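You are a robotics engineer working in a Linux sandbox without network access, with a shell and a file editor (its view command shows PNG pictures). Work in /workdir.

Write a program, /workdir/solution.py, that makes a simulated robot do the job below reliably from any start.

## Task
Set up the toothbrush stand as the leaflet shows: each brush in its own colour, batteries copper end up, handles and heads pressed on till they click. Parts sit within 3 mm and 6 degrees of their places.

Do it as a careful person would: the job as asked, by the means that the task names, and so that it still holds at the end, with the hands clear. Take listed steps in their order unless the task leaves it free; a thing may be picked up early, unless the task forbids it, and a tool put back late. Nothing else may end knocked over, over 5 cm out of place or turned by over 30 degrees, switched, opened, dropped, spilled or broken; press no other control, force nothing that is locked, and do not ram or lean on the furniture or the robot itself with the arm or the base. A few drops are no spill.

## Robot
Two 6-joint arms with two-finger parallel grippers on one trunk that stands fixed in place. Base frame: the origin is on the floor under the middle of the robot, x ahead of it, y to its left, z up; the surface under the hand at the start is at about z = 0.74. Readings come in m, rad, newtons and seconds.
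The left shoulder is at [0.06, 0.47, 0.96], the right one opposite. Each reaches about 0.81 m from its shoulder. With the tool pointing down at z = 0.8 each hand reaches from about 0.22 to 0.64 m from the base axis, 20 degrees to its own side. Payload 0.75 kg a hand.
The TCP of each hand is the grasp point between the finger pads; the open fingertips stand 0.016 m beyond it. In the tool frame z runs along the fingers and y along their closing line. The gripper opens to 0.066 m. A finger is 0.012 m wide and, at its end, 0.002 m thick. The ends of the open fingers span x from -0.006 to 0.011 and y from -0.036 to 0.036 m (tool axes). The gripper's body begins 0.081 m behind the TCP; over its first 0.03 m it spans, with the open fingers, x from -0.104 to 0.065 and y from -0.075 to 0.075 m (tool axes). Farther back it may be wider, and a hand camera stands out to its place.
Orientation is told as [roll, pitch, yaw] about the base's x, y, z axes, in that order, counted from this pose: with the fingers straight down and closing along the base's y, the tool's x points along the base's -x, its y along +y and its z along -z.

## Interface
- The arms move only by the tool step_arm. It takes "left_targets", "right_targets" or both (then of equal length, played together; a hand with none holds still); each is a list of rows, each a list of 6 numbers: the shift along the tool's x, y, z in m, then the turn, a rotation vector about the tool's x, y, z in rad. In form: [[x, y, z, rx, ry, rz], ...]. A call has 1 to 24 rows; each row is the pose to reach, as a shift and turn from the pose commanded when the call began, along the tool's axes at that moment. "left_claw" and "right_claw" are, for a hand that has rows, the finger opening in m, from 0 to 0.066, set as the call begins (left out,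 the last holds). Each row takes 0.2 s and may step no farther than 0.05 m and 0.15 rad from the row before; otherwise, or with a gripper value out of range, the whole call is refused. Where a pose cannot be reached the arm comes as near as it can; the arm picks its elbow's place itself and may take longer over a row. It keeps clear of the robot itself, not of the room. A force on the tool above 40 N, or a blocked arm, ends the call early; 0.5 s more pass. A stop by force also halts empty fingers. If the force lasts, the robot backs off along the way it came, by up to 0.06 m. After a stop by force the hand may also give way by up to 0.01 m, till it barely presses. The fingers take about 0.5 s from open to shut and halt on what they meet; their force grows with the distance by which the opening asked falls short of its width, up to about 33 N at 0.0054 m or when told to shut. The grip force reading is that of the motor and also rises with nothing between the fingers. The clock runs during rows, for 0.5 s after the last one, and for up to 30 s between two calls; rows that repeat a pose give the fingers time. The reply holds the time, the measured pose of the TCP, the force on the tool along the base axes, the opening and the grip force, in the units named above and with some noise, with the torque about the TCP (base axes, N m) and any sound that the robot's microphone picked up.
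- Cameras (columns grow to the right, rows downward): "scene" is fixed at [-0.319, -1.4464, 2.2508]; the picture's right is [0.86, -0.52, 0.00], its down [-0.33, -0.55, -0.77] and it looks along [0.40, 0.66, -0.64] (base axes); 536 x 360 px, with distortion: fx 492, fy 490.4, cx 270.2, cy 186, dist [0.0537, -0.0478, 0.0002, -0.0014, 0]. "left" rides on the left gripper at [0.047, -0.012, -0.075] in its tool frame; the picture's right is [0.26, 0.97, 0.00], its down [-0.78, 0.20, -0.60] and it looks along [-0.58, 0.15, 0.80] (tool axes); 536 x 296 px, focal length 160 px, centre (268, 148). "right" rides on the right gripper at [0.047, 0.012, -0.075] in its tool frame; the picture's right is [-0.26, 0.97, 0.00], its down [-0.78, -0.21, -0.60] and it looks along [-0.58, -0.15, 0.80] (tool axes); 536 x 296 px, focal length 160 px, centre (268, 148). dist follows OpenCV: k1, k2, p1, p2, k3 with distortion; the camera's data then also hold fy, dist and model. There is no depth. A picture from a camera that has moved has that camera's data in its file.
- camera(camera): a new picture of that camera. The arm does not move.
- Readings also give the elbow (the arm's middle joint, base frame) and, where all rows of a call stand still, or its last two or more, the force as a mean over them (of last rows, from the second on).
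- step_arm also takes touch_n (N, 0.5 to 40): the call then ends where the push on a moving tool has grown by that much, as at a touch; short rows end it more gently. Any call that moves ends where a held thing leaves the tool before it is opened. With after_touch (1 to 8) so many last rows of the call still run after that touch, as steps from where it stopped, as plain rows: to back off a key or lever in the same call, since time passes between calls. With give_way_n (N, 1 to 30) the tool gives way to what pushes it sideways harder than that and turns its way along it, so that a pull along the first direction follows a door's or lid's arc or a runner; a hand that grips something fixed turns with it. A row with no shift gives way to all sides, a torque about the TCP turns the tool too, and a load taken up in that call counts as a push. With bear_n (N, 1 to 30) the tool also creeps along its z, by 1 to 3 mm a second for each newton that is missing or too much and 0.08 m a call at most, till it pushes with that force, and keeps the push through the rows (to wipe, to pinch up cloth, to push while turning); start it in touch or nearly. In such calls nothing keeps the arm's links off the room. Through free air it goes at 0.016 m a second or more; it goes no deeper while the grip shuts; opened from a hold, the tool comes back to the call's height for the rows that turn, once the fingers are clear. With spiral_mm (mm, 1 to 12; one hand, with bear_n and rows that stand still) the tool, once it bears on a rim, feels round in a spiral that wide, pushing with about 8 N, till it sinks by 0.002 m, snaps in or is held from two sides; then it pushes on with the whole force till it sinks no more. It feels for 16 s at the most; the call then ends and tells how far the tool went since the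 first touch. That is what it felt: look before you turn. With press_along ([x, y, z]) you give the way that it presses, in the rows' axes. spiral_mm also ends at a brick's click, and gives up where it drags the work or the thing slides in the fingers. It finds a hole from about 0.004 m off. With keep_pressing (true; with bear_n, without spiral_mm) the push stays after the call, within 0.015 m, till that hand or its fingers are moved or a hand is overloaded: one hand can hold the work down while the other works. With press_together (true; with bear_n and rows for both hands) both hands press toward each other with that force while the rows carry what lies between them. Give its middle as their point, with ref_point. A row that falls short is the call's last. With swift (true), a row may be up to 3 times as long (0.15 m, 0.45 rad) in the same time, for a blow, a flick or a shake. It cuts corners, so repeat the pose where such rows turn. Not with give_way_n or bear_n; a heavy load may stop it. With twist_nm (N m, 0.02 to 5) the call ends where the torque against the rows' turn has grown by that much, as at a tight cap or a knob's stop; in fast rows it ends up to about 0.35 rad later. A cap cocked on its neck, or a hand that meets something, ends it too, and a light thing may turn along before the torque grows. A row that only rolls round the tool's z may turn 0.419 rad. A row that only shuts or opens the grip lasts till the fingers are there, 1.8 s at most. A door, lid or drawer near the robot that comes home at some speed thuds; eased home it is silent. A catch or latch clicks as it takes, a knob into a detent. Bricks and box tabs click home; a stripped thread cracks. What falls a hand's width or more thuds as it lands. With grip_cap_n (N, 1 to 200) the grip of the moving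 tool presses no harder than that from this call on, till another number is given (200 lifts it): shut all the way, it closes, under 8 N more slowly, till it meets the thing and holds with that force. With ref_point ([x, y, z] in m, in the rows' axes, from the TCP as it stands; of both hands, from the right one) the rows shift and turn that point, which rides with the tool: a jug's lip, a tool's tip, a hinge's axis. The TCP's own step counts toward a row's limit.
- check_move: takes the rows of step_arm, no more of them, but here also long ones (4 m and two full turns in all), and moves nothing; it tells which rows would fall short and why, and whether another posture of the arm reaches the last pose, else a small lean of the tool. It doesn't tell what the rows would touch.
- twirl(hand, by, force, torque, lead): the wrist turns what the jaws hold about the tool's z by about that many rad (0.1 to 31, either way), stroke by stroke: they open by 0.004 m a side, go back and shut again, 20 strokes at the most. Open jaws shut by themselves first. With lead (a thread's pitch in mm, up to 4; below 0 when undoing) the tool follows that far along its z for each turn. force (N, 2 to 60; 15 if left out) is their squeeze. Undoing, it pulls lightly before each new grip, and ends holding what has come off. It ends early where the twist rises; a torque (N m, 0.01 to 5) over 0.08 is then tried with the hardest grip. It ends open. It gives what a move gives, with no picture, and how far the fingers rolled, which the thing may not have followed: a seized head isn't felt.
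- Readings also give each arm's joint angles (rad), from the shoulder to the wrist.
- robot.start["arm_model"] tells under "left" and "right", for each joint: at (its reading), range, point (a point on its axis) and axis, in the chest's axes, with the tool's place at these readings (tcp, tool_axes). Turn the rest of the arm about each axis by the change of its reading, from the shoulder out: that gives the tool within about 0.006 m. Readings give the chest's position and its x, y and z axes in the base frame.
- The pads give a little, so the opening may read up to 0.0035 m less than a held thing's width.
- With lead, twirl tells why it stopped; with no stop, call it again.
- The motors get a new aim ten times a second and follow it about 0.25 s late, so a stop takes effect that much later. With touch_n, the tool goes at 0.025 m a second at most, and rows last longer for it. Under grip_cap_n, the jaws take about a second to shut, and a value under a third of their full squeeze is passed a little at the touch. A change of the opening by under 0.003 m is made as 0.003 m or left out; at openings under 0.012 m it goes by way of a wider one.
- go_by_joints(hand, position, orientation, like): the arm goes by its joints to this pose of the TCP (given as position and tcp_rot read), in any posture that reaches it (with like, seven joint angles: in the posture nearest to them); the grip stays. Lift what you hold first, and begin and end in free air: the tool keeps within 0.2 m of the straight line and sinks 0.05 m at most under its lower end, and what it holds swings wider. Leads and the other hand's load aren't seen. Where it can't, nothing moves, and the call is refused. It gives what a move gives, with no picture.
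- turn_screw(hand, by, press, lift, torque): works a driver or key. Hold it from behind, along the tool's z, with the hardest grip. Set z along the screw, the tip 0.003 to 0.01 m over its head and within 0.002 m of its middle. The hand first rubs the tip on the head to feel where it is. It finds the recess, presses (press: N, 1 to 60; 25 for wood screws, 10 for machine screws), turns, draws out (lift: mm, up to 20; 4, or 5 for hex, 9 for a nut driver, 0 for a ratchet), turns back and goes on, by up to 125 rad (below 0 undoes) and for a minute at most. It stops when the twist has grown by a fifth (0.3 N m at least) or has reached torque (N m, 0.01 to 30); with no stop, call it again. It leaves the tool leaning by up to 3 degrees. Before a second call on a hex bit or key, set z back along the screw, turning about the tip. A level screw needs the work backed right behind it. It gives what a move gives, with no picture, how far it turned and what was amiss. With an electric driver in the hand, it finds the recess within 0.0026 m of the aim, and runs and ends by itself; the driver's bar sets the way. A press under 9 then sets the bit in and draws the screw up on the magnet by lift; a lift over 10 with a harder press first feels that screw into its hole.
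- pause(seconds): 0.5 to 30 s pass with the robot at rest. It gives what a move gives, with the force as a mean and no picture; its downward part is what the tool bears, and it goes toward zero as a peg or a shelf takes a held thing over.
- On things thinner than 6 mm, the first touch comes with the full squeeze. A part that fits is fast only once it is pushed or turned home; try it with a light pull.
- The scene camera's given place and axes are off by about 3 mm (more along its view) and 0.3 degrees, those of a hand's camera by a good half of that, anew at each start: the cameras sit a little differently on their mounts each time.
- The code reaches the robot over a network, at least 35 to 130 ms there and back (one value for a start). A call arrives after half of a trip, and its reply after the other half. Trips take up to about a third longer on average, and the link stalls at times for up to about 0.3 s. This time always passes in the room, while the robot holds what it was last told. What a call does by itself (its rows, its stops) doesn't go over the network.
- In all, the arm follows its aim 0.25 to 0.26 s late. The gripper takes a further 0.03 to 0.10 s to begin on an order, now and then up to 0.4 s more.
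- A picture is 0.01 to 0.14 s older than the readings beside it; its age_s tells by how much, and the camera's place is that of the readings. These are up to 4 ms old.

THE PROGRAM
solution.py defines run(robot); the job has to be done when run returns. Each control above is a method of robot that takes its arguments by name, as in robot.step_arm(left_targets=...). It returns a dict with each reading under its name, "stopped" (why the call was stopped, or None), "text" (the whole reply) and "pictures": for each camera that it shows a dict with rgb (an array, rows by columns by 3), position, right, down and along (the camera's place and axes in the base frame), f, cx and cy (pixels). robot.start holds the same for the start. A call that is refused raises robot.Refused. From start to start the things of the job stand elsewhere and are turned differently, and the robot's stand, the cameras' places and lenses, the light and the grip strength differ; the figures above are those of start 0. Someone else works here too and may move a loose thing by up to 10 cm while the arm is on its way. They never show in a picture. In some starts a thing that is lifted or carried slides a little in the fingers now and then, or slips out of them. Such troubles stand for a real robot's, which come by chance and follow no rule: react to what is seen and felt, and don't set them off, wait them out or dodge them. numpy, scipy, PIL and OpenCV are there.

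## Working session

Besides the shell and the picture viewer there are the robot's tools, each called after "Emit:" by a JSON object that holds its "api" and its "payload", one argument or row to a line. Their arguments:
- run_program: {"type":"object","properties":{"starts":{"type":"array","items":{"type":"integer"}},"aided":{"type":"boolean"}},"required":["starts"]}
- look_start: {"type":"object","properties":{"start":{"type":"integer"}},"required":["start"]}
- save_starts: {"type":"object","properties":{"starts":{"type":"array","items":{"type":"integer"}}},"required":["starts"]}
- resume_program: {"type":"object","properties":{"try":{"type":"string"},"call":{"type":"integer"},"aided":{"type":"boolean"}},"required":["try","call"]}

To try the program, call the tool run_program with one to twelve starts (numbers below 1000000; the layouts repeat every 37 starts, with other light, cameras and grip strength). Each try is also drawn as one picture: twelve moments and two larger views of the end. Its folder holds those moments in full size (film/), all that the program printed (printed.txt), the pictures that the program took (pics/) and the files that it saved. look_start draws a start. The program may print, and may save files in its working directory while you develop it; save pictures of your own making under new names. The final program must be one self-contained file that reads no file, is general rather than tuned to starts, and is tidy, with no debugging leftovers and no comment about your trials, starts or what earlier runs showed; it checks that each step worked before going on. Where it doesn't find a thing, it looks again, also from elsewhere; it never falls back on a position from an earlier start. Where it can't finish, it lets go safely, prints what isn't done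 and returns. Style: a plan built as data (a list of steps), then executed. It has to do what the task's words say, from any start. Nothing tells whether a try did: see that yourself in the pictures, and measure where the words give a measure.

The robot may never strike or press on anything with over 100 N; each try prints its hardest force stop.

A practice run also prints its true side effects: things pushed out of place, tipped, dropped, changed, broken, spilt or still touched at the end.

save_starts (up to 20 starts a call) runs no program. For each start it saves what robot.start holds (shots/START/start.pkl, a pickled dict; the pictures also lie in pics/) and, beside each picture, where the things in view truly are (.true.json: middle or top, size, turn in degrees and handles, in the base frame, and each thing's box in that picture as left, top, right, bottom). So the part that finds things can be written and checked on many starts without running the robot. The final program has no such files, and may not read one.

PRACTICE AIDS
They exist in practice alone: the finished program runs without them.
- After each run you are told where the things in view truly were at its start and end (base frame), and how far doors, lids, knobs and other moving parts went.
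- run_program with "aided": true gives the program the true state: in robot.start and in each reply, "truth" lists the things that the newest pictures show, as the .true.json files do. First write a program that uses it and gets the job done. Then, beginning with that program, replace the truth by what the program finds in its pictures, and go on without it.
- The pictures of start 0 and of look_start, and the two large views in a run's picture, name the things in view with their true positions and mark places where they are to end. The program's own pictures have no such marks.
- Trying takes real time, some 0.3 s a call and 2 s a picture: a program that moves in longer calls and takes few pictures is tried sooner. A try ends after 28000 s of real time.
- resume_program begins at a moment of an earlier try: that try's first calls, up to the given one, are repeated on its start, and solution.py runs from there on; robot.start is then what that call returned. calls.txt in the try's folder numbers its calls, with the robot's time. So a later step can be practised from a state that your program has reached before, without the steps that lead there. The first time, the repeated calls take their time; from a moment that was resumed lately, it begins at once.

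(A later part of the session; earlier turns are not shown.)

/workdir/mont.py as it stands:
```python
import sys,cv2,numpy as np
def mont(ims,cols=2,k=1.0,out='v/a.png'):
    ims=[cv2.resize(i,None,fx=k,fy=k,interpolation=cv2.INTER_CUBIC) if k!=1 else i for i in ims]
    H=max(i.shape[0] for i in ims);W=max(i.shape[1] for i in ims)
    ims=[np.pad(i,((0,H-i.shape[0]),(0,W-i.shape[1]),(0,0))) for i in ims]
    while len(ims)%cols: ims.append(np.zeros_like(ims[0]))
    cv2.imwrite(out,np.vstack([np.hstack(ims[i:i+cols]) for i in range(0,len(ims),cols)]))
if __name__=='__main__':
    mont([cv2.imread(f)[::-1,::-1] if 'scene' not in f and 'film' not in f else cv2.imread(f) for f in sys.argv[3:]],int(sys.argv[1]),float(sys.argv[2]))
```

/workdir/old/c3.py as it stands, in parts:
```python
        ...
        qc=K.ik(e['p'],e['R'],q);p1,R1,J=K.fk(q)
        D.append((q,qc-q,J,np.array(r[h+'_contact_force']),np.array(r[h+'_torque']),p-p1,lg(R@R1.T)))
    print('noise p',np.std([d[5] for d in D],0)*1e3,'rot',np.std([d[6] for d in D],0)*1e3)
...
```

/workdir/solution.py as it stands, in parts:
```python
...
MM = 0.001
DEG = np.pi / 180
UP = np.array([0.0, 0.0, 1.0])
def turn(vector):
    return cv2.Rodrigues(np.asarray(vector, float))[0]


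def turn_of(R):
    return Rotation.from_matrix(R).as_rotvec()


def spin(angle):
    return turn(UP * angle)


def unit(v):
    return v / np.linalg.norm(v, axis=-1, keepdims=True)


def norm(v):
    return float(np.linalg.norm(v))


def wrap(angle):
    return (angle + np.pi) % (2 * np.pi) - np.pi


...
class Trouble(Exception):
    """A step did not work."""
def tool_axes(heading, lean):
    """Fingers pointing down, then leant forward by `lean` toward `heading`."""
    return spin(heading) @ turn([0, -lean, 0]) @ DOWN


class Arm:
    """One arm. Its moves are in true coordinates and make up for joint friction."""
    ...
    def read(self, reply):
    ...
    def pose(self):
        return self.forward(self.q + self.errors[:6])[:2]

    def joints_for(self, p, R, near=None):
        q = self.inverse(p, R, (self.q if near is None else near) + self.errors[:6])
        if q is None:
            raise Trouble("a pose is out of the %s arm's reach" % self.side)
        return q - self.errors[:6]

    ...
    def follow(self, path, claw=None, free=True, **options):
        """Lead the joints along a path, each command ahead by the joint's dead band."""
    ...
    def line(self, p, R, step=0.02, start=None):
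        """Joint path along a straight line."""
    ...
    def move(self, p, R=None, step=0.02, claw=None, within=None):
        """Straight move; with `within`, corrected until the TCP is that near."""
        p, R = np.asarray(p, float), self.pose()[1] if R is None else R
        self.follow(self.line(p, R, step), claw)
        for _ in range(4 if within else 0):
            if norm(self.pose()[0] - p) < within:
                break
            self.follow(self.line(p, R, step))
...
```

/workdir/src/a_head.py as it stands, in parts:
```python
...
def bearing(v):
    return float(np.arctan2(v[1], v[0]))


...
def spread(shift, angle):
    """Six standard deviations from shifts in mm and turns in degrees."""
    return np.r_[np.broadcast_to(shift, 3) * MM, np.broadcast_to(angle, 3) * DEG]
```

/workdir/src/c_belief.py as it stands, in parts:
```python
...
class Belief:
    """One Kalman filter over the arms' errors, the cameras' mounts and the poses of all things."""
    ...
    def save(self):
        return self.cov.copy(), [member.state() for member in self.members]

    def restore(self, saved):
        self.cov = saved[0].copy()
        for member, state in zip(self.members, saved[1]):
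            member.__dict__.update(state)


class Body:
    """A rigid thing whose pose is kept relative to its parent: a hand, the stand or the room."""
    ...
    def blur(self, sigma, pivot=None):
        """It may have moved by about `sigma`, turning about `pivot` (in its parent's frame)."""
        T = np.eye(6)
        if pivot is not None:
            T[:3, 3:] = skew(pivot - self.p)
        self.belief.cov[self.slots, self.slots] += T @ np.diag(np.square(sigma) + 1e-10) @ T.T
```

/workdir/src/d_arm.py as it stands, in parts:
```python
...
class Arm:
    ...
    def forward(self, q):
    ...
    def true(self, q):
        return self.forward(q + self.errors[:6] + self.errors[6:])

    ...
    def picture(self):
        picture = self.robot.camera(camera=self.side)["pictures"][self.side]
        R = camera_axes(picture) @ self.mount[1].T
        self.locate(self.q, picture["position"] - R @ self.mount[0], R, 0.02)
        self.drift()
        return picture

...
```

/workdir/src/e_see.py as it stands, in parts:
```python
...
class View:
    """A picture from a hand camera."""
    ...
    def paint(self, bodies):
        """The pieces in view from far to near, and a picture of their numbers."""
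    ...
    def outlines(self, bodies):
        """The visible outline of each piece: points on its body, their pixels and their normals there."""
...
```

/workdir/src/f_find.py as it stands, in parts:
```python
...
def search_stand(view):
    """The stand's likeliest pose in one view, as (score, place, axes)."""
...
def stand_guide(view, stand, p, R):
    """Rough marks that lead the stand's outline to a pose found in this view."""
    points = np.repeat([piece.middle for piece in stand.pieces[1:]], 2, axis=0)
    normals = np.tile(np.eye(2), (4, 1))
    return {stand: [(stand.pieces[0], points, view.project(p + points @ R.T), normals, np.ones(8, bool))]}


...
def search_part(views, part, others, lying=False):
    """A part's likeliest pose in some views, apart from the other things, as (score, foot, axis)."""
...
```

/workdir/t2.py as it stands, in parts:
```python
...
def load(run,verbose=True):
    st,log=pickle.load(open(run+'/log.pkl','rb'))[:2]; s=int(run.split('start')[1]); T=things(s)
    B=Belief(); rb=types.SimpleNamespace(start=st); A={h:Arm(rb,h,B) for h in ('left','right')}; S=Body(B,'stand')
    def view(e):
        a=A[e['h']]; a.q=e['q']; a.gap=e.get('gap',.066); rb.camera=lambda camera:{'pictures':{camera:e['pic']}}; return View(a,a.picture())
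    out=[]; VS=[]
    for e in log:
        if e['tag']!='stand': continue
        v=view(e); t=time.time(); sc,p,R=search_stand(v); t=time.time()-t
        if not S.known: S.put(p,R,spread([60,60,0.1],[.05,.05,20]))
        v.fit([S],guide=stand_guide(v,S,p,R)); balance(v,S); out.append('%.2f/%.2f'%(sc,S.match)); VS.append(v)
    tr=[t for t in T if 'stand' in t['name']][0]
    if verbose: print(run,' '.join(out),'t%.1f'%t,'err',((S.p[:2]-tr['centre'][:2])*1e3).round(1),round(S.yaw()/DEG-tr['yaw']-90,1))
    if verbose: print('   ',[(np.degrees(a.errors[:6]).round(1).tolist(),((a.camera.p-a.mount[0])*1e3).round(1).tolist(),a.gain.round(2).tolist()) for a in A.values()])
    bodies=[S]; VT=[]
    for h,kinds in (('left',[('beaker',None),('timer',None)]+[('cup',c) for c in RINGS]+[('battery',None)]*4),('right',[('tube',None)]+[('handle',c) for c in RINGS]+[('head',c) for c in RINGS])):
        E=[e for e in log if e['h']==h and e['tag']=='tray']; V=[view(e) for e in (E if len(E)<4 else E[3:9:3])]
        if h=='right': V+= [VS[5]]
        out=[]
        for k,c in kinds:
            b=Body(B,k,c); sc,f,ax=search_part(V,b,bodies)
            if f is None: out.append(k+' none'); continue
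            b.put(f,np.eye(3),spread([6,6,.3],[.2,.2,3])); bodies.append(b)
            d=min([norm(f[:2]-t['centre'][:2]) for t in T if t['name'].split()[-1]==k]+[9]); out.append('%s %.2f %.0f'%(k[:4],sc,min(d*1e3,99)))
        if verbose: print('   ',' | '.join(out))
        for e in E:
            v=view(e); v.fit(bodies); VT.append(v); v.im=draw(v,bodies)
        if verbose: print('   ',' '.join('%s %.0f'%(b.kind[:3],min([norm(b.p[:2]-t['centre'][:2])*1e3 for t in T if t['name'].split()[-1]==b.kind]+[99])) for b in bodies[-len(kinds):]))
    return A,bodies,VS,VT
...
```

View /workdir/v/a.png

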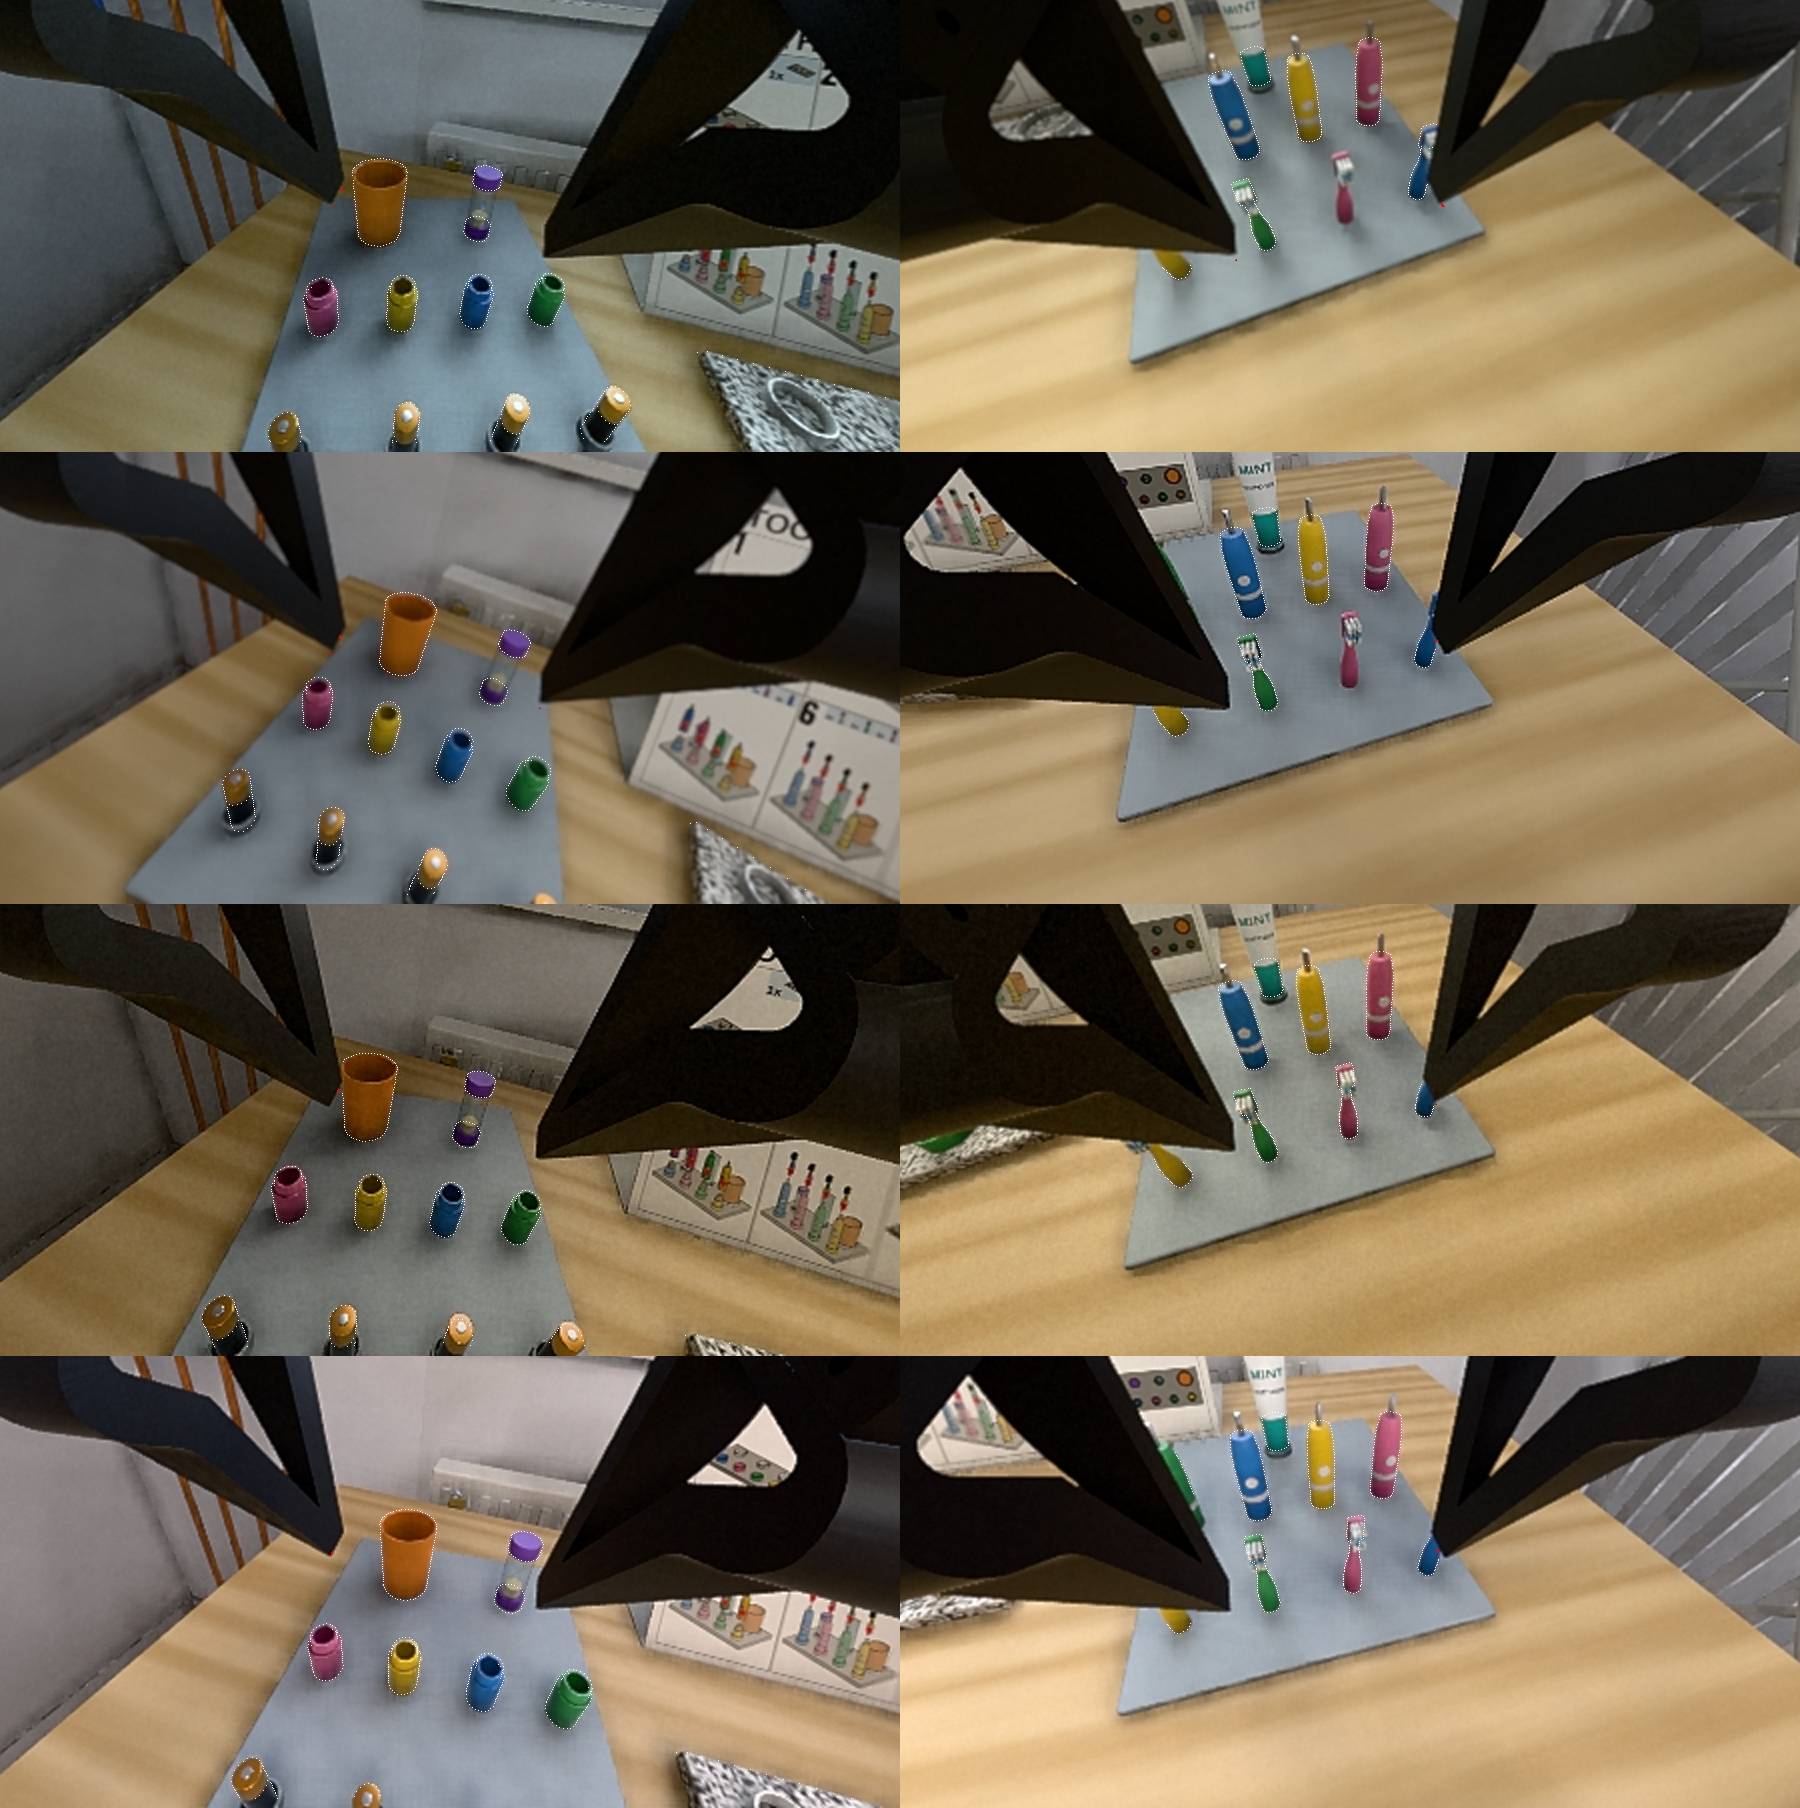

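```bash
cd /workdir && cat > src/g_plan.py <<'EOF'


# ---------------------------------------------------------------- room to move

PAD = np.array([4, 0, 6]) * MM  # the middle of the pads' ends, in tool axes
PLATFORM = np.array([0.185, 0.81])  # the front and the top of the plate that the arms stand on


def box_points(xs, ys, zs):
    spans = [np.linspace(a, b, int((b - a) / 14) + 2) for a, b in (xs, ys, zs)]
    return np.stack(np.meshgrid(*spans), -1).reshape(-1, 3) * MM


BLADE = np.array([FINGER[i] + (FINGER[i + 4] - FINGER[i]) * t for i in range(4) for t in np.linspace(0, 1, 12)])
PALM = np.vstack([box_points((-35, 35), (-78, 78), (-94, -81)), box_points((45, 68), (-28, 28), (-105, -72)),
                  box_points((-115, -40), (-22, 22), (-113, -100)), box_points((-40, 40), (-40, 40), (-230, -217)),
                  box_points((-40, 40), (-40, 40), (-160, -147))])


def hand_points(gap, load=None):
    """Points on the hand, and on what it holds, in tool axes."""
    blade = BLADE + [0, gap / 2, 0]
    points = [PALM, blade, blade * [1, -1, 1]]
    if load:
        a, z = np.meshgrid(np.arange(8) * np.pi / 4, np.linspace(0, load.height, 6))
        points.append(load.p + np.c_[load.radius * np.cos(a.ravel()), load.radius * np.sin(a.ravel()), z.ravel()] @ load.R.T)
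    return np.vstack(points)


def clearance(points, bodies):
    """The least distance from points to the robot's platform or to any of the bodies."""
    least = (points[:, ::2] - PLATFORM).max(1).min()
    for body in bodies:
        p, R = body.pose()
        local = (points - p) @ R
        if body.kind == "stand":
            gaps = (abs(local) - np.array([68, 135, 31]) * MM).max(1)
        else:
            radius = {"tube": 21 * MM, "head": 11 * MM}.get(body.kind, body.radius)
            gaps = np.maximum(np.hypot(local[:, 0], local[:, 1]) - radius, abs(local[:, 2] - body.height / 2) - body.height / 2)
        least = min(least, gaps.min())
    return least


def awkwardness(arm, p, R, points=None, bodies=()):
    """A cost for a pose: stretched arm, straight or rolled wrist, little room. Infinite if it can't be had."""
    stretch = norm(p - 0.2 * R[:, 2] - arm.shoulder)
    room = 0.02 if points is None or stretch > 0.59 else clearance(p + points @ R.T, bodies)
    q = arm.joints_for(p, R) if stretch < 0.59 and room > 2 * MM else None
    if q is None or q[4] < 0.2:
        return np.inf
    excess = [(stretch - 0.53) / 0.025, (0.75 - q[4]) / 0.2, (abs(q[3]) - 0.9) / 0.4, (abs(q[5]) - 2.2) / 0.3,
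              (0.02 - room) / 0.006]
    return float(np.sum(np.maximum(excess, 0) ** 2) + 0.1 * q[3] ** 2 + 0.1 * q[5] ** 2)


def holding(point, heading, lean):
    """The TCP pose that has the pads at a point."""
    R = tool_axes(heading, lean)
    return point - R @ PAD, R


def route(arm, p, R, bodies):
    """A joint path up, across and down to a pose: as low as leaves room, so that little can fall far."""
    (p0, R0), goal = arm.pose(), arm.joints_for(p, R)
    if goal is None:
        raise Trouble("a pose is out of the %s arm's reach" % arm.side)
    points = hand_points(OPEN if arm.held is None else arm.gap, arm.held)
    best = (-np.inf, None)
    for height in np.arange(min(p0[2], p[2]), 1.12, 0.015):
        try:
            up = arm.line(p0 + UP * (height - p0[2]), R0, 0.025) if height > p0[2] + 0.004 else [arm.q]
            down = arm.line(p + UP * (height - p[2]), R, 0.02, goal)[::-1] if height > p[2] + 0.004 else []
        except Trouble:
            break
        down = down + [goal]
        n = int(max(abs(down[0] - up[-1]) / [0.06, 0.06, 0.06, 0.13, 0.13, 0.13])) + 2
        across = up[-1] + np.outer((1 - np.cos(np.linspace(0, np.pi, n + 3)[1:])) / 2, down[0] - up[-1])
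        rooms = []
        for q in np.linspace(up[-1], down[0], 2 * n):
            p1, R1, _ = arm.true(q)
            world = p1 + points @ R1.T
            wanted = min(0.025, 0.008 + 0.3 * min(norm((p1 - p0) * FLAT), norm((p1 - p) * FLAT)))
            rooms.append(min(clearance(world, bodies), world[:, 2].min() - TABLE - TRAY) - wanted)
        if min(rooms) > best[0]:
            best = (min(rooms), up + list(across) + down[1:])
        if best[0] >= 0:
            break
    if best[0] < -0.012:
        raise Trouble("the %s arm finds no clear way" % arm.side)
    return best[1]
EOF
cat > src/h_job.py <<'EOF'


# ---------------------------------------------------------------- the job

# For each kind: the hand, the height of the pads on it, its width there, the liked lean,
# whether its front must face the stand's, how deep it goes in, and the push that seats it.
KINDS = {
    "timer": dict(hand="left", grip=78, width=30, lean=20, faced=False, depth=8, push=3),
    "tube": dict(hand="right", grip=70, width=34, lean=20, faced=True, depth=8, push=3),
    "beaker": dict(hand="left", grip=70, width=56, lean=20, faced=False, depth=8, push=3),
    "cup": dict(hand="left", grip=30, width=25, lean=12, faced=False, depth=14, push=3),
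    "battery": dict(hand="left", grip=47, width=14, lean=12, faced=False, depth=40, push=3),
    "handle": dict(hand="right", grip=45, width=25, lean=5, faced=True, depth=21, push=20),
    "head": dict(hand="right", grip=15, width=14, lean=5, faced=True, depth=19, push=20),
}
BENCH = {"left": (0.33, 0.05, -8 * DEG), "right": (0.33, -0.005, 25 * DEG)}
SPOTS = {"left": [(0.56, 0.38), (0.68, 0.38), (0.56, 0.52), (0.56, 0.24), (0.38, 0.4), (0.35, 0.15), (0.6, 0.08)],
         "right": [(0.45, -0.28), (0.58, -0.28), (0.5, -0.42), (0.5, -0.14), (0.3, -0.35), (0.35, -0.1), (0.62, -0.08)]}


class Job:
    def __init__(self, robot):
        self.belief = Belief()
        self.arms = {side: Arm(robot, side, self.belief) for side in ("left", "right")}
        self.stand = Body(self.belief, "stand")
        self.parts = [Body(self.belief, kind) for kind in ("beaker", "timer", "tube")]
        self.parts += [Body(self.belief, kind, colour) for kind in ("handle", "cup", "head") for colour in RINGS]
        self.parts += [Body(self.belief, "battery") for _ in RINGS]
        self.seated = {}

    def known(self, *but):
        return [body for body in [self.stand] + self.parts if body.known and body not in but]

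    # ---- moving and looking

    def travel(self, arm, p, R, claw=None):
        arm.follow(route(arm, p, R, self.known(arm.held)), claw)

    def park(self, arm):
        p = np.array([0.3, 0.45 * arm.sign, 1.0])
        if norm(arm.pose()[0] - p) > 0.06:
            self.travel(arm, p, tool_axes(0, 0), OPEN)

    def use(self, side):
        self.park(self.arms["left" if side == "right" else "right"])
        return self.arms[side]

    def look(self, arm, view=None, guide=None):
        """Take a picture and bring the belief up to it; things that don't fit it get no say."""
        view = view or View(arm, arm.picture())
        bodies, before = self.known(), self.belief.save()
        SNAP(self, view)  #D
        view.fit(bodies, guide=guide)
        misfits = [body for body in bodies if body.shown > 20 and body.match < 0.4]
        if misfits:
            self.belief.restore(before)
            view.fit(bodies, misfits, None if self.stand in misfits else guide)
        SEEN(self, view)  #D
        return view

    def face(self, arm, point, distance, veer=0.0, lean=20 * DEG):
        """Bring the camera to where it shows a point below the fingers."""
        best, points = (np.inf,), hand_points(OPEN)
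        for heading in bearing(point - arm.shoulder) + veer + np.arange(-60, 61, 15) * DEG:
            for tilt in np.arange(0, 61, 10) * DEG:
                R = tool_axes(heading, tilt)
                p = point - R @ np.array([0.032 - 0.2 * distance, 0, distance])
                cost = (wrap(heading - bearing(point - arm.shoulder) - veer) / 0.4) ** 2 + ((tilt - lean) / 0.3) ** 2
                if cost < best[0]:
                    best = min(best, (cost + awkwardness(arm, p, R, points, self.known()), p, R), key=lambda c: c[0])
        if best[0] == np.inf:
            raise Trouble("the %s hand can't look there" % arm.side)
        self.travel(arm, *best[1:], OPEN)

    def sight_stand(self, arm):
        """Find the stand in a new picture, wherever in it it is."""
        view, stand = View(arm, arm.picture()), self.stand
        score, p, R = search_stand(view)
        NOTE("stand score", round(score, 2))  #D
        if score < 0.3:
            return False
        if not stand.known:
            stand.put(p, R, spread([60, 60, 0.1], [0.05, 0.05, 20]))
        self.look(arm, view, stand_guide(view, stand, p, R))
        if stand.match > 0.6:
            layers, numbers = view.paint(self.known())
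            pixels = view.picture["rgb"][cv2.erode((numbers == 0).astype("u1"), np.ones((7, 7))) > 0]
            pixels = pixels[(pixels.max(1) < 245) & (pixels.max(1) > 50)]
            if len(pixels) > 300:
                arm.gain = pixels.mean() / pixels.mean(0)
        return stand.match > 0.6

    def find_stand(self, arm):
        spots = [self.stand.p] * self.stand.known + [np.array([x, y, TABLE]) for x in (0.54, 0.36) for y in (0, 0.15, -0.15)]
        for spot in spots:
            self.face(arm, spot, 0.27, arm.sign * 30 * DEG, 15 * DEG)
            if self.sight_stand(arm):
                return
        raise Trouble("the stand is not to be seen")

    def calibrate(self):
        for side in self.arms:
            arm = self.use(side)
            self.find_stand(arm)
            for distance, veer, lean in (0.2, -10, 25), (0.15, 45, 35), (0.14, 10, 45):
                self.face(arm, self.stand.p + UP * SLAB, distance, arm.sign * veer * DEG, lean * DEG)
                self.sight_stand(arm)
        self.home = (*self.stand.p[:2], self.stand.yaw())

    def survey(self, side):
        """Look over one side of the table till all parts for that hand are found."""
        arm, views = self.use(side), []
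        for spot in SPOTS[side]:
            missing = [part for part in self.parts if not part.known and KINDS[part.kind]["hand"] == side]
            if not missing:
                return
            self.face(arm, np.array([*spot, TABLE + 0.03]), 0.22, -arm.sign * 10 * DEG * (-1) ** len(views), 25 * DEG)
            views.append(self.look(arm))
            for part in missing if len(views) > 1 else []:
                score, foot, _ = search_part(views, part, self.known())
                NOTE("found", part.name, round(score, 2), foot)  #D
                if score > 0.38:
                    part.put(foot, np.eye(3), spread([5, 5, 0.3], [0.2, 0.2, 0.1]))
            self.look(arm, views[-1])
        raise Trouble("some parts are not to be seen")

    def face_rows(self):
        """The parts on a tray face the same way as its rows."""
        rows = [np.array([part.p for part in self.parts if part.kind == kind]) for kind in ("handle", "head")]
        along = np.linalg.svd(np.vstack([row - row.mean(0) for row in rows]))[2][0]
        for part in self.parts:
            if KINDS[part.kind]["faced"]:
                part.R = spin(bearing(along * np.sign(along[1])) - np.pi / 2)

    # ---- moving the stand

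    def drag(self, x, y, yaw, within=0.012):
        """Take the stand by a ring and slide it."""
        stand = self.stand
        for _ in range(4):
            p0, yaw0 = stand.p, stand.yaw()
            shift = np.array([x, y, TABLE]) - p0
            NOTE("drag left", shift * 1e3, (yaw - yaw0) / DEG)  #D
            if norm(shift) < within and abs(yaw - yaw0) < within * 7:
                return
            best = (np.inf,)
            for arm in self.arms.values():
                for colour in "pink", "green":
                    others = [b for b in self.known(stand) if not (b.parent and norm((b.p / MM)[:2] - RINGS[colour]) < 9)]
                    for heading in np.arange(-60, 61, 15) * DEG:
                        for lean in np.array([15, 25, 35, 45, 58]) * DEG:
                            def at(t):
                                ring = np.array([*RINGS[colour], 31]) * MM
                                return holding(p0 + t * shift + spin(yaw0 + t * (yaw - yaw0)) @ ring,
                                               yaw0 + t * (yaw - yaw0) + heading, lean)
                            cost = awkwardness(arm, *at(0), hand_points(0.045), others)
                            if cost < best[0]:
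                                cost += awkwardness(arm, *at(1), hand_points(0.045)) + (lean / 0.6) ** 2
                                best = min(best, (cost, arm, colour, heading, lean), key=lambda c: c[0])
            if best[0] == np.inf:
                raise Trouble("no hand can take the stand")
            _, arm, colour, heading, lean = best
            NOTE("drag", best[0], arm.side, colour, heading / DEG, lean / DEG)  #D
            self.use(arm.side)
            ring = np.array([*RINGS[colour], 31]) * MM

            def grasp():
                return holding(stand.p + stand.R @ ring, stand.yaw() + heading, lean)

            p, R = grasp()
            self.travel(arm, p + UP * 0.04, R, 0.046)
            self.look(arm)
            self.approach(arm, grasp, 0.04)
            arm.grip(0)
            NOTE("gap", arm.gap)  #D
            p, R = holding(np.array([x, y, TABLE]) + spin(yaw) @ ring, yaw + heading, lean)
            path = arm.line(p, R, 0.008)
            arm.follow(path, force=unit(shift) * 6)
            NOTE("dragged", (arm.pose()[0] - p) * 1e3, turn_of(arm.pose()[1] @ R.T) / DEG, arm.reply[arm.side + "_contact_force"])  #D
            arm.grip(0)
            arm.grip(0.046)
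            p, R = arm.pose()
            axes = spin(bearing(R[:, 1]) - np.pi / 2 - heading)
            stand.put((p + R @ PAD - axes @ ring) * FLAT + UP * TABLE, axes, spread([5, 5, 0.1], [0.05, 0.05, 8]))
            arm.move(p + UP * 0.06)
            if not self.sight_stand(arm):
                self.find_stand(arm)

    # ---- taking and placing

    def approach(self, arm, grasp, height):
        """Come down on a grasp from above and centre on it."""
        p, R = grasp()
        if norm((arm.pose()[0] - p) * FLAT) > 2.5 * MM:
            arm.move(p + UP * height * 0.9, R)
        arm.move(p + UP * 2 * MM, R, 0.012)
        for _ in range(3):
            self.look(arm)
            p, R = grasp()
            miss = arm.pose()[0] - p
            NOTE("approach miss", miss @ R * 1e3)  #D
            if abs(miss @ R[:, 1]) < 1.2 * MM and norm(miss) < 2.5 * MM:
                break
            arm.move(p, R)

    def seat(self, kind, place):
        """Where a part's foot belongs, and what it goes into or onto."""
        if kind in REAR_RINGS or kind == "cup":
            at = RINGS[place] if kind == "cup" else REAR_RINGS[kind]
            return self.stand.p + self.stand.R @ (np.array([*at, 0]) * MM + UP * SLAB), self.stand
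        below, height = {"battery": ("cup", 3), "handle": ("cup", 33), "head": ("handle", 85.5)}[kind]
        base = self.seated[below, place]
        p, R = base.pose()
        return p + R[:, 2] * height * MM, base

    def choose_grip(self, arm, part, place):
        spec, (seat, base) = KINDS[part.kind], self.seat(part.kind, place)
        points, grip = hand_points(spec["width"] * MM + 0.016), UP * spec["grip"] * MM
        ends = ((part.p + grip, part.yaw()), (seat + grip + UP * spec["depth"] * MM / 2, self.stand.yaw()))
        headings = [0.0] if part.kind in ("tube", "head") else np.arange(-105, 106, 15) * DEG
        others, best = self.known(part, base, self.stand), (np.inf,)
        for lean in np.arange(0, 46, 5) * DEG:
            cost = ((lean / DEG - spec["lean"]) / 12) ** 2
            if cost < best[0]:
                here, there = (np.array([awkwardness(arm, *holding(point, yaw + heading, lean), points, others)
                                         for heading in headings]) for point, yaw in ends)
                i, j = [np.argmin(here + there)] * 2 if spec["faced"] else (here.argmin(), there.argmin())
                best = min(best, (cost + here[i] + there[j], headings[i], headings[j], lean))
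        if best[0] == np.inf:
            raise Trouble("the %s hand can't bring the %s to its place" % (arm.side, part.name))
        NOTE("grip", part.name, np.r_[best[0], np.array(best[1:]) / DEG])  #D
        return best[1:]

    def take(self, arm, part, heading, lean):
        spec = KINDS[part.kind]
        heading += part.yaw()

        def grasp():
            return holding(part.p + UP * spec["grip"] * MM, heading, lean)

        height, (p, R) = part.height - spec["grip"] * MM + 0.028, grasp()
        self.travel(arm, p + UP * height, R, spec["width"] * MM + 0.02)
        part.blur(spread([1, 1, 0], 0))
        self.look(arm)
        if part.match < 0.5:
            raise Trouble("the %s is not where it was" % part.name)
        self.approach(arm, grasp, height)
        arm.grip(0, grip_cap_n=15 if part.kind in ("beaker", "tube") else 200)
        NOTE("gap", arm.gap, arm.reply[arm.side + "_grasp_force"])  #D
        if abs(arm.gap - spec["width"] * MM) > 0.008:
            raise Trouble("the fingers missed the %s" % part.name)
        p, R = arm.pose()
        foot = part.p - R[:, 1] * ((part.p + UP * spec["grip"] * MM - p) @ R[:, 1])
        axes = turn(np.cross(UP, unit(UP - R[:, 1] * R[2, 1]))) @ part.R
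        part.put(foot, axes, spread([1, 0.2, 1], [0.4, 2, 0.4]), arm, PAD)
        arm.held = part
        arm.move(p + UP * 0.025, step=0.01)
        self.look(arm)
        NOTE("held", part.p * 1e3, part.match)  #D

    def insert(self, arm, part, place, heading):
        spec = KINDS[part.kind]
        depth = spec["depth"] * MM

        def tool(height):
            """The TCP pose that has the part upright, so high over its seat."""
            R = spin(self.stand.yaw()) @ part.R.T
            if not spec["faced"]:
                R = spin(self.stand.yaw() + heading + np.pi / 2 - bearing(R[:, 1])) @ R
            return self.seat(part.kind, place)[0] + UP * height - R @ part.p, R

        def miss():
            return part.pose()[0] - self.seat(part.kind, place)[0]

        self.travel(arm, *tool(depth + 0.014))
        part.blur(spread([1, 0.1, 1], [0.1, 1.5, 0.1]), PAD)
        self.look(arm)
        NOTE("held", part.p * 1e3, part.match)  #D
        for attempt in range(6):
            for height in 5, 4, 3, 3:
                arm.move(*tool(depth + height * MM))
                self.look(arm)
                NOTE("hover", miss() * 1e3, part.match)  #D
                if norm(miss()[:2]) < 0.8 * MM:
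                    break
            for height in [depth - 6 * MM] + [12 * MM] * (part.kind == "handle"):
                path = arm.line(*tool(height), 0.002)
                arm.follow(path, force=np.zeros(3))
                NOTE("down", miss() * 1e3, arm.reply[arm.side + "_contact_force"])  #D
                self.look(arm)
                NOTE("  seen", miss() * 1e3, part.match)  #D
            if miss()[2] < depth - 2.5 * MM:
                break
        else:
            raise Trouble("the %s does not go in" % part.name)
        low = 7 * MM if part.kind == "battery" else 0
        arm.follow(arm.line(*tool(low), 0.004), force=np.zeros(3))
        for push in (3,) if spec["push"] < 5 else (3, 8, 14, 20, 26):
            if part.kind != "battery":
                told = arm.follow(arm.line(*tool(low), 0.004) * 2, force=-UP * push)
                NOTE("push", push, miss() * 1e3, arm.reply[arm.side + "_contact_force"], told[told.find("elbow"):][-200:] if "click" in told else "", arm.reply["stopped"])  #D
                if "click" in told:
                    break
        arm.grip(0)
        self.look(arm)
        NOTE("  seen", miss() * 1e3, part.match)  #D
        arm.grip(arm.gap + 0.016)
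        arm.held = None
        part.put(self.seat(part.kind, place)[0], spin(part.yaw()), spread([1, 1, 2], [0.5, 0.5, 2]), self.stand)
        self.seated[part.kind, place] = part
        arm.move(arm.pose()[0] + UP * (part.height - spec["grip"] * MM + 0.03), step=0.012)
        self.look(arm)
        NOTE("placed", part.name, part.p * 1e3, part.match)  #D

    def fit(self, kind, place):
        arm = self.use(KINDS[kind]["hand"])
        part = min((part for part in self.parts if part.kind == kind and part.colour in (None, place)
                    and part.parent is None), key=lambda part: part.p[1])
        taking, placing, lean = self.choose_grip(arm, part, place)
        self.take(arm, part, taking, lean)
        self.insert(arm, part, place, placing)


PLAN = ([("calibrate",), ("survey", "right"), ("face_rows",), ("survey", "left"), ("drag", *BENCH["left"])]
        + [("fit", kind, None) for kind in ("beaker", "timer", "tube")]
        + [("fit", kind, colour) for kind in ("cup", "battery") for colour in reversed(RINGS)]
        + [("drag", *BENCH["right"])]
        + [("fit", kind, colour) for kind in ("handle", "head") for colour in RINGS])


def run(robot):
    job = Job(robot)
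    for name, *details in PLAN:
        NOTE("==", name, *details)  #D
        try:
            getattr(job, name)(*details)
        except Trouble as trouble:
            print("Not done:", name, details, trouble)
            return
EOF
cat > dev.py <<'EOF'


import pickle, traceback, time
LOG = dict(calls=[], snaps=[], notes=[], pics=0)
def NOTE(*a):
    f = lambda x: np.round(x, 3 if np.abs(x).max() < 2 and np.ndim(x) == 0 or np.abs(x).max() < 1 else 1).tolist() if isinstance(x, (np.ndarray, float, list)) and len(np.ravel(x)) else x
    LOG["notes"].append("%d " % len(LOG["calls"]) + " ".join(str(f(x)) for x in a))
def _state(job):
    al = [job.stand] + job.parts + [a.camera for a in job.arms.values()]
    par = lambda b: None if b.parent is None else b.parent.side if isinstance(b.parent, Arm) else al.index(b.parent)
    return dict(bodies=[(b.p, b.R, par(b), b.known, b.match, b.shown) for b in al], arms={s: (a.q, a.errors, a.gap, a.gain) for s, a in job.arms.items()})
def SNAP(job, view):
    LOG["snaps"].append(dict(call=len(LOG["calls"]), pic=view.picture["n"], side=view.arm.side, before=_state(job), cov=job.belief.cov.astype("f4") if KEEP_COV else None))
def SEEN(job, view):
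    LOG["snaps"][-1]["after"] = _state(job)
    bad = ["%s %.2f/%d" % (b.name, b.match, b.shown) for b in job.known() if b.shown > 20 and b.match < 0.55]
    if bad: NOTE("   snap", len(LOG["snaps"]) - 1, "poor:", "; ".join(bad))
KEEP_COV = True
class Spy:
    def __init__(s, robot): s.r = robot; s.start = robot.start; s.Refused = robot.Refused
    def __getattr__(s, name):
        def call(**k):
            r = getattr(s.r, name)(**k)
            if name == "camera":
                LOG["pics"] += 1; r["pictures"][k["camera"]]["n"] = LOG["pics"]
            LOG["calls"].append((name, {a: b for a, b in k.items() if "targets" not in a}, {a: b for a, b in r.items() if a not in ("pictures", "text")}))
            if r.get("stopped"): NOTE("STOP", r["stopped"])
            t = r.get("text", "")
            for w in ("click", "thud", "short", "sound", "left the"):
                if w in t: NOTE("TEXT", t[max(0, t.find(w) - 60):t.find(w) + 80].replace("\n", " ")); break
            return r
        return call
_send = Arm.send
def _logged_send(self, commands, claw=None, **o):
    q0 = self.q; c0 = self.command; t = _send(self, commands, claw, **o)
    LOG.setdefault("sends", []).append((len(LOG["calls"]), self.side, q0, c0, self.command, self.q, self.friction.copy(), self.reply[self.side + "_contact_force"], self.reply[self.side + "_torque"], commands[max(-len(commands), -3)]))
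    return t
Arm.send = _logged_send
_run = run
def run(robot):
    t = time.time()
    try:
        _run(Spy(robot))
    except Exception:
        NOTE(traceback.format_exc()); print(traceback.format_exc()[-700:])
    NOTE("real", time.time() - t, "cpu", time.process_time())
    LOG["start"] = {k: v for k, v in robot.start.items()}
    pickle.dump(LOG, open("log.pkl", "wb")); open("notes.txt", "w").write("\n".join(LOG["notes"]) + "\n")
EOF
cat > build.sh <<'EOF'
#!/bin/bash
cd /workdir
if [ "$1" = final ]; then cat src/*.py | grep -v '  #D$' > solution.py; else cat src/*.py dev.py > solution.py; fi
python3 -c "import ast;ast.parse(open('solution.py').read())" && wc -l solution.py
EOF
chmod +x build.sh; ./build.sh
```

```text
1170 solution.py
```

Emit:
{"api": "run_program", "payload": {
  "starts": [0],
  "aided": true
}}

```text
start 0: the program ran to its end; ended at 165 s after 96 calls; force stops 0; side effects: none; picture: runs/012_start0/film.png
truly, at the start (base frame, m): toothbrush stand middle [0.559, 0.062, 0.755], turned -107.0 degrees; sand timer middle [0.728, 0.313, 0.79], turned -92.0 degrees; mint toothpaste tube middle [0.64, -0.28, 0.81], turned -90.0 degrees; rinsing beaker middle [0.732, 0.428, 0.788], turned -92.0 degrees; battery cup middle [0.619, 0.346, 0.769], turned -92.0 degrees; battery cup middle [0.624, 0.474, 0.769], turned -92.0 degrees; battery cup middle [0.616, 0.282, 0.769], turned -92.0 degrees; toothbrush battery middle [0.529, 0.349, 0.773], turned -92.0 degrees; battery cup middle [0.621, 0.41, 0.769], turned -92.0 degrees; toothbrush battery middle [0.526, 0.285, 0.773], turned -92.0 degrees; brush handle middle [0.535, -0.248, 0.8], turned -90.0 degrees; brush head middle [0.428, -0.376, 0.785], turned -90.0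 degrees; brush handle middle [0.535, -0.376, 0.8], turned -90.0 degrees; brush head middle [0.428, -0.312, 0.785], turned -90.0 degrees; brush handle middle [0.535, -0.184, 0.8], turned -90.0 degrees; brush head middle [0.428, -0.248, 0.785], turned -90.0 degrees
truly, at the end (base frame, m): toothbrush stand middle [0.325, 0.035, 0.755], turned -92.0 degrees; sand timer middle [0.728, 0.313, 0.79], turned -92.0 degrees; mint toothpaste tube middle [0.64, -0.28, 0.81], turned -90.0 degrees; rinsing beaker middle [0.732, 0.428, 0.788], turned -92.0 degrees; battery cup middle [0.619, 0.346, 0.769], turned -92.0 degrees; battery cup middle [0.624, 0.474, 0.769], turned -92.0 degrees; battery cup middle [0.616, 0.282, 0.769], turned -92.0 degrees; toothbrush battery middle [0.529, 0.349, 0.773], turned -92.0 degrees; battery cup middle [0.621, 0.41, 0.769], turned -92.0 degrees; toothbrush battery middle [0.526, 0.285, 0.773], turned -92.0 degrees; brush handle middle [0.535, -0.248, 0.8], turned -90.0 degrees; brush head middle [0.428, -0.376, 0.785], turned -90.0 degrees; brush handle middle [0.535, -0.376, 0.8], turned -90.0 degrees; brush handle middle [0.535, -0.184, 0.8], turned -90.0 degrees; brush head middle [0.428, -0.248, 0.785], turned -90.0 degrees; brush handle middle [0.535, -0.312, 0.8], turned -90.0 degrees
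Not done: fit ['beaker', None] the beaker is not where it was
```

```bash
cd /workdir; cat $(ls -d runs/* | tail -1)/notes.txt | cut -c1-200 | head -150
```

```text
0 == calibrate
3 stand score 0.87
5 stand score 0.74
7 stand score 0.86
9 stand score 0.82
12 stand score 0.82
14 stand score 0.84
16 stand score 0.84
18 stand score 0.83
18 == survey right
22 found tube 0.62 [0.636, -0.283, 0.748]
22 found blue handle 0.7 [0.53, -0.253, 0.748]
22 found pink handle 0.74 [0.527, -0.379, 0.748]
22 found green handle 0.71 [0.533, -0.187, 0.748]
22 found yellow handle 0.57 [0.53, -0.316, 0.748]
22 found blue head 0.37 [0.407, -0.376, 0.748]
22 found pink head 0.39 [0.425, -0.316, 0.748]
22 found green head 0.45 [0.425, -0.253, 0.748]
22 found yellow head 0.39 [0.413, -0.208, 0.748]
24    snap 12 poor: yellow head 0.41/56
24 found blue head 0.55 [0.425, -0.379, 0.748]
24    snap 13 poor: yellow head 0.43/56
24 == face_rows
24 == survey left
29 found beaker 0.84 [0.732, 0.429, 0.748]
29 found timer 0.68 [0.723, 0.309, 0.748]
29 found blue cup 0.81 [0.621, 0.342, 0.748]
29 found pink cup 0.84 [0.627, 0.471, 0.748]
29 found green cup 0.68 [0.618, 0.276, 0.748]
29 found yellow cup 0.59 [0.621, 0.405, 0.748]
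29 found battery 0.32 [0.624, 0.405, 0.748]
29 found battery 0.32 [0.624, 0.405, 0.748]
29 found battery 0.32 [0.624, 0.405, 0.748]
29 found battery 0.32 [0.624, 0.405, 0.748]
29    snap 17 poor: timer 0.49/53; green cup 0.47/34
31 found battery 0.74 [0.521, 0.288, 0.748]
31 found battery 0.71 [0.524, 0.351, 0.748]
31 found battery 0.58 [0.524, 0.411, 0.748]
31 found battery 0.56 [0.53, 0.471, 0.748]
31    snap 19 poor: battery 0.50/48; battery 0.48/54
31 == drag 0.33 0.05 -0.14
31 drag left [-227.2, -8.3, 0.0] 9.8
31 drag 1.378 left pink 0.0 15.0
36 approach miss [-1.0, 1.0, -2.1]
38 approach miss [1.3, -0.3, 0.9]
39 gap 0.032
41 dragged [-10.3, 3.2, -4.4] [0.4, 2.1, 2.6] [13.8, -8.0, -0.2]
45 stand score 0.81
45 drag left [-8.2, -16.8, 0.0] -21.3
45 drag 0.264 right green 45.0 15.0
52 approach miss [3.6, 0.1, -1.0]
54 approach miss [2.6, -0.5, 1.3]
56 approach miss [2.5, 0.5, 1.4]
58 gap 0.031
59 dragged [-7.5, -24.7, -1.5] [-5.4, 2.3, -1.8] [10.3, 22.7, 0.2]
63 stand score 0.5
63    snap 28 poor: yellow head 0.02/61
63 drag left [9.2, 12.9, 0.0] -14.2
63 drag 0.41 right green 30.0 15.0
65    snap 29 poor: yellow head 0.00/29
67 approach miss [-0.0, -1.6, -1.9]
69 approach miss [0.9, 1.6, -0.4]
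71 approach miss [-0.667, 0.507, -0.183]
72 gap 0.032
73 dragged [13.5, 22.0, 11.1] [5.2, -3.5, 3.2] [-6.9, -19.8, -1.1]
77 stand score 0.78
77    snap 33 poor: yellow head 0.00/23
77 drag left [-7.1, -26.0, -0.0] -6.3
77 drag 0.256 right green 60.0 15.0
81 approach miss [1.6, -0.6, -2.5]
83 approach miss [2.7, 0.5, -0.4]
85 approach miss [1.5, 1.4, -0.5]
87 gap 0.032
88 dragged [-7.1, -21.3, -1.4] [-5.6, 2.1, -0.8] [8.9, 23.2, -0.3]
92 stand score 0.43
92 == fit beaker None
93 grip beaker [3.8, 0.0, -15.0, 35.0]
96    snap 39 poor: beaker 0.43/220
96 real 109.6 cpu 14.9
```

```bash
cd /workdir && cat > rp.py <<'EOF'
"replay tools: python3 rp.py RUN k1 k2 ... draws snapshots"
import pickle,types,glob,time,sys,os
for f in sorted(glob.glob('/workdir/src/*.py')): exec(''.join(l for l in open(f) if not l.endswith('  #D\n')))
from mont import mont
from PIL import Image
def rundir(r): return sorted(glob.glob('/workdir/runs/%s*'%r))[-1] if r!='.' else sorted(glob.glob('/workdir/runs/*'))[-1]
class Replay:
    def __init__(s,r):
        s.dir=rundir(r); s.L=pickle.load(open(s.dir+'/log.pkl','rb')); s.job=Job(types.SimpleNamespace(start=s.L['start']))
        s.pics=[f for f in sorted(glob.glob(s.dir+'/pics/*.png'),key=lambda f:int(os.path.basename(f).split('_')[0])) if not os.path.basename(f).startswith('000')]
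    def load(s,k,when='after'):
        sn=s.L['snaps'][k]; job=s.job; st=sn.get(when,sn['before']); al=[job.stand]+job.parts+[a.camera for a in job.arms.values()]
        for a in job.arms.values(): a.q,a.errors,a.gap,a.gain=st['arms'][a.side]; a.held=None
        for b,(p,R,par,kn,m,sh) in zip(al,st['bodies']):
            b.p,b.R,b.known,b.match,b.shown=p,R,kn,m,sh; b.parent=None if par is None else job.arms[par] if isinstance(par,str) else al[par]
            if isinstance(par,str) and b.kind!='camera': job.arms[par].held=b
        if sn['cov'] is not None: job.belief.cov=sn['cov'].astype(float)+1e-12*np.eye(len(sn['cov']))
        pic=dict(s.L['start']['pictures'][sn['side']]); pic['rgb']=np.array(Image.open(s.pics[sn['pic']-1]).convert('RGB'))
        return View(job.arms[sn['side']],pic)
def draw(v,bodies,k=2,crop=None):
    im=cv2.resize(v.picture['rgb'][...,::-1],None,fx=k,fy=k,interpolation=cv2.INTER_CUBIC); v.aim()
    for b,pc,X,uv,n in v.outlines(bodies):
        for q in uv: cv2.circle(im,tuple(np.rint((q+.5)*k-.5).astype(int)),0 if k<4 else 1,(255,255,255) if k<4 else (255,0,255),-1)
    im=im[::-1,::-1]
    if crop: im=im[int(crop[1]*k):int(crop[3]*k),int(crop[0]*k):int(crop[2]*k)]
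    return im.copy()
if __name__=='__main__':
    R=Replay(sys.argv[1]); mode=sys.argv[2]; ims=[]
    for k in sys.argv[3:]:
        if k[0]=='c': k=[i for i,sn in enumerate(R.L['snaps']) if sn['call']<=int(k[1:])][-1]
        v=R.load(int(k)); im=draw(v,R.job.known(),*{'w':(1.25,None),'m':(2,(100,70,436,296)),'z':(4,(188,130,348,296))}[mode]); cv2.putText(im,'%s c%d'%(k,R.L['snaps'][int(k)]['call']),(3,14),0,.5,(0,255,255)); ims.append(im)
    mont(ims,3 if len(ims)>4 or len(ims)==3 else 2)
EOF
python3 rp.py 012 m 12 19 c38 c45 c63 39
cat > k1.py <<'EOF'
from rp import *
R=Replay(sys.argv[1])
for side in ('left','right'):
    a=R.job.arms[side]; S=[s for s in R.L['sends'] if s[1]==side]
    E=np.array([s[4]-s[5] for s in S]); T=np.array([a.forward(s[5])[2].T@np.r_[s[7],s[8]] for s in S])
    for j in range(6):
        A=np.c_[E[:,j],np.ones(len(E))]; c=np.linalg.lstsq(A,T[:,j],rcond=None)[0]; print(side,j,c.round(2),(T[:,j]-A@c).std().round(2),T[:,j].std().round(2),(E[:,j].std()*1e3).round(1))
EOF
python3 k1.py 012
```

```text
left 0 [-1.0329e+02 -7.0000e-02] 0.7 0.92 5.8
left 1 [-23.03   0.07] 1.65 1.67 13.0
left 2 [-324.     1.2] 2.75 3.4 6.2
left 3 [-15.47  -0.14] 0.31 0.34 9.0
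left 4 [-141.     -0.16] 1.9 2.09 6.1
left 5 [-6.31  0.05] 0.06 0.07 6.8
right 0 [-7.676e+01  4.000e-02] 0.62 0.67 3.2
right 1 [-46.12   0.17] 1.87 2.02 16.5
right 2 [-344.3    0.5] 2.37 3.66 8.1
right 3 [-2.18  0.09] 0.17 0.17 10.1
right 4 [-145.51    0.2 ] 1.92 2.13 6.3
right 5 [-3.16  0.01] 0.07 0.08 7.9
```

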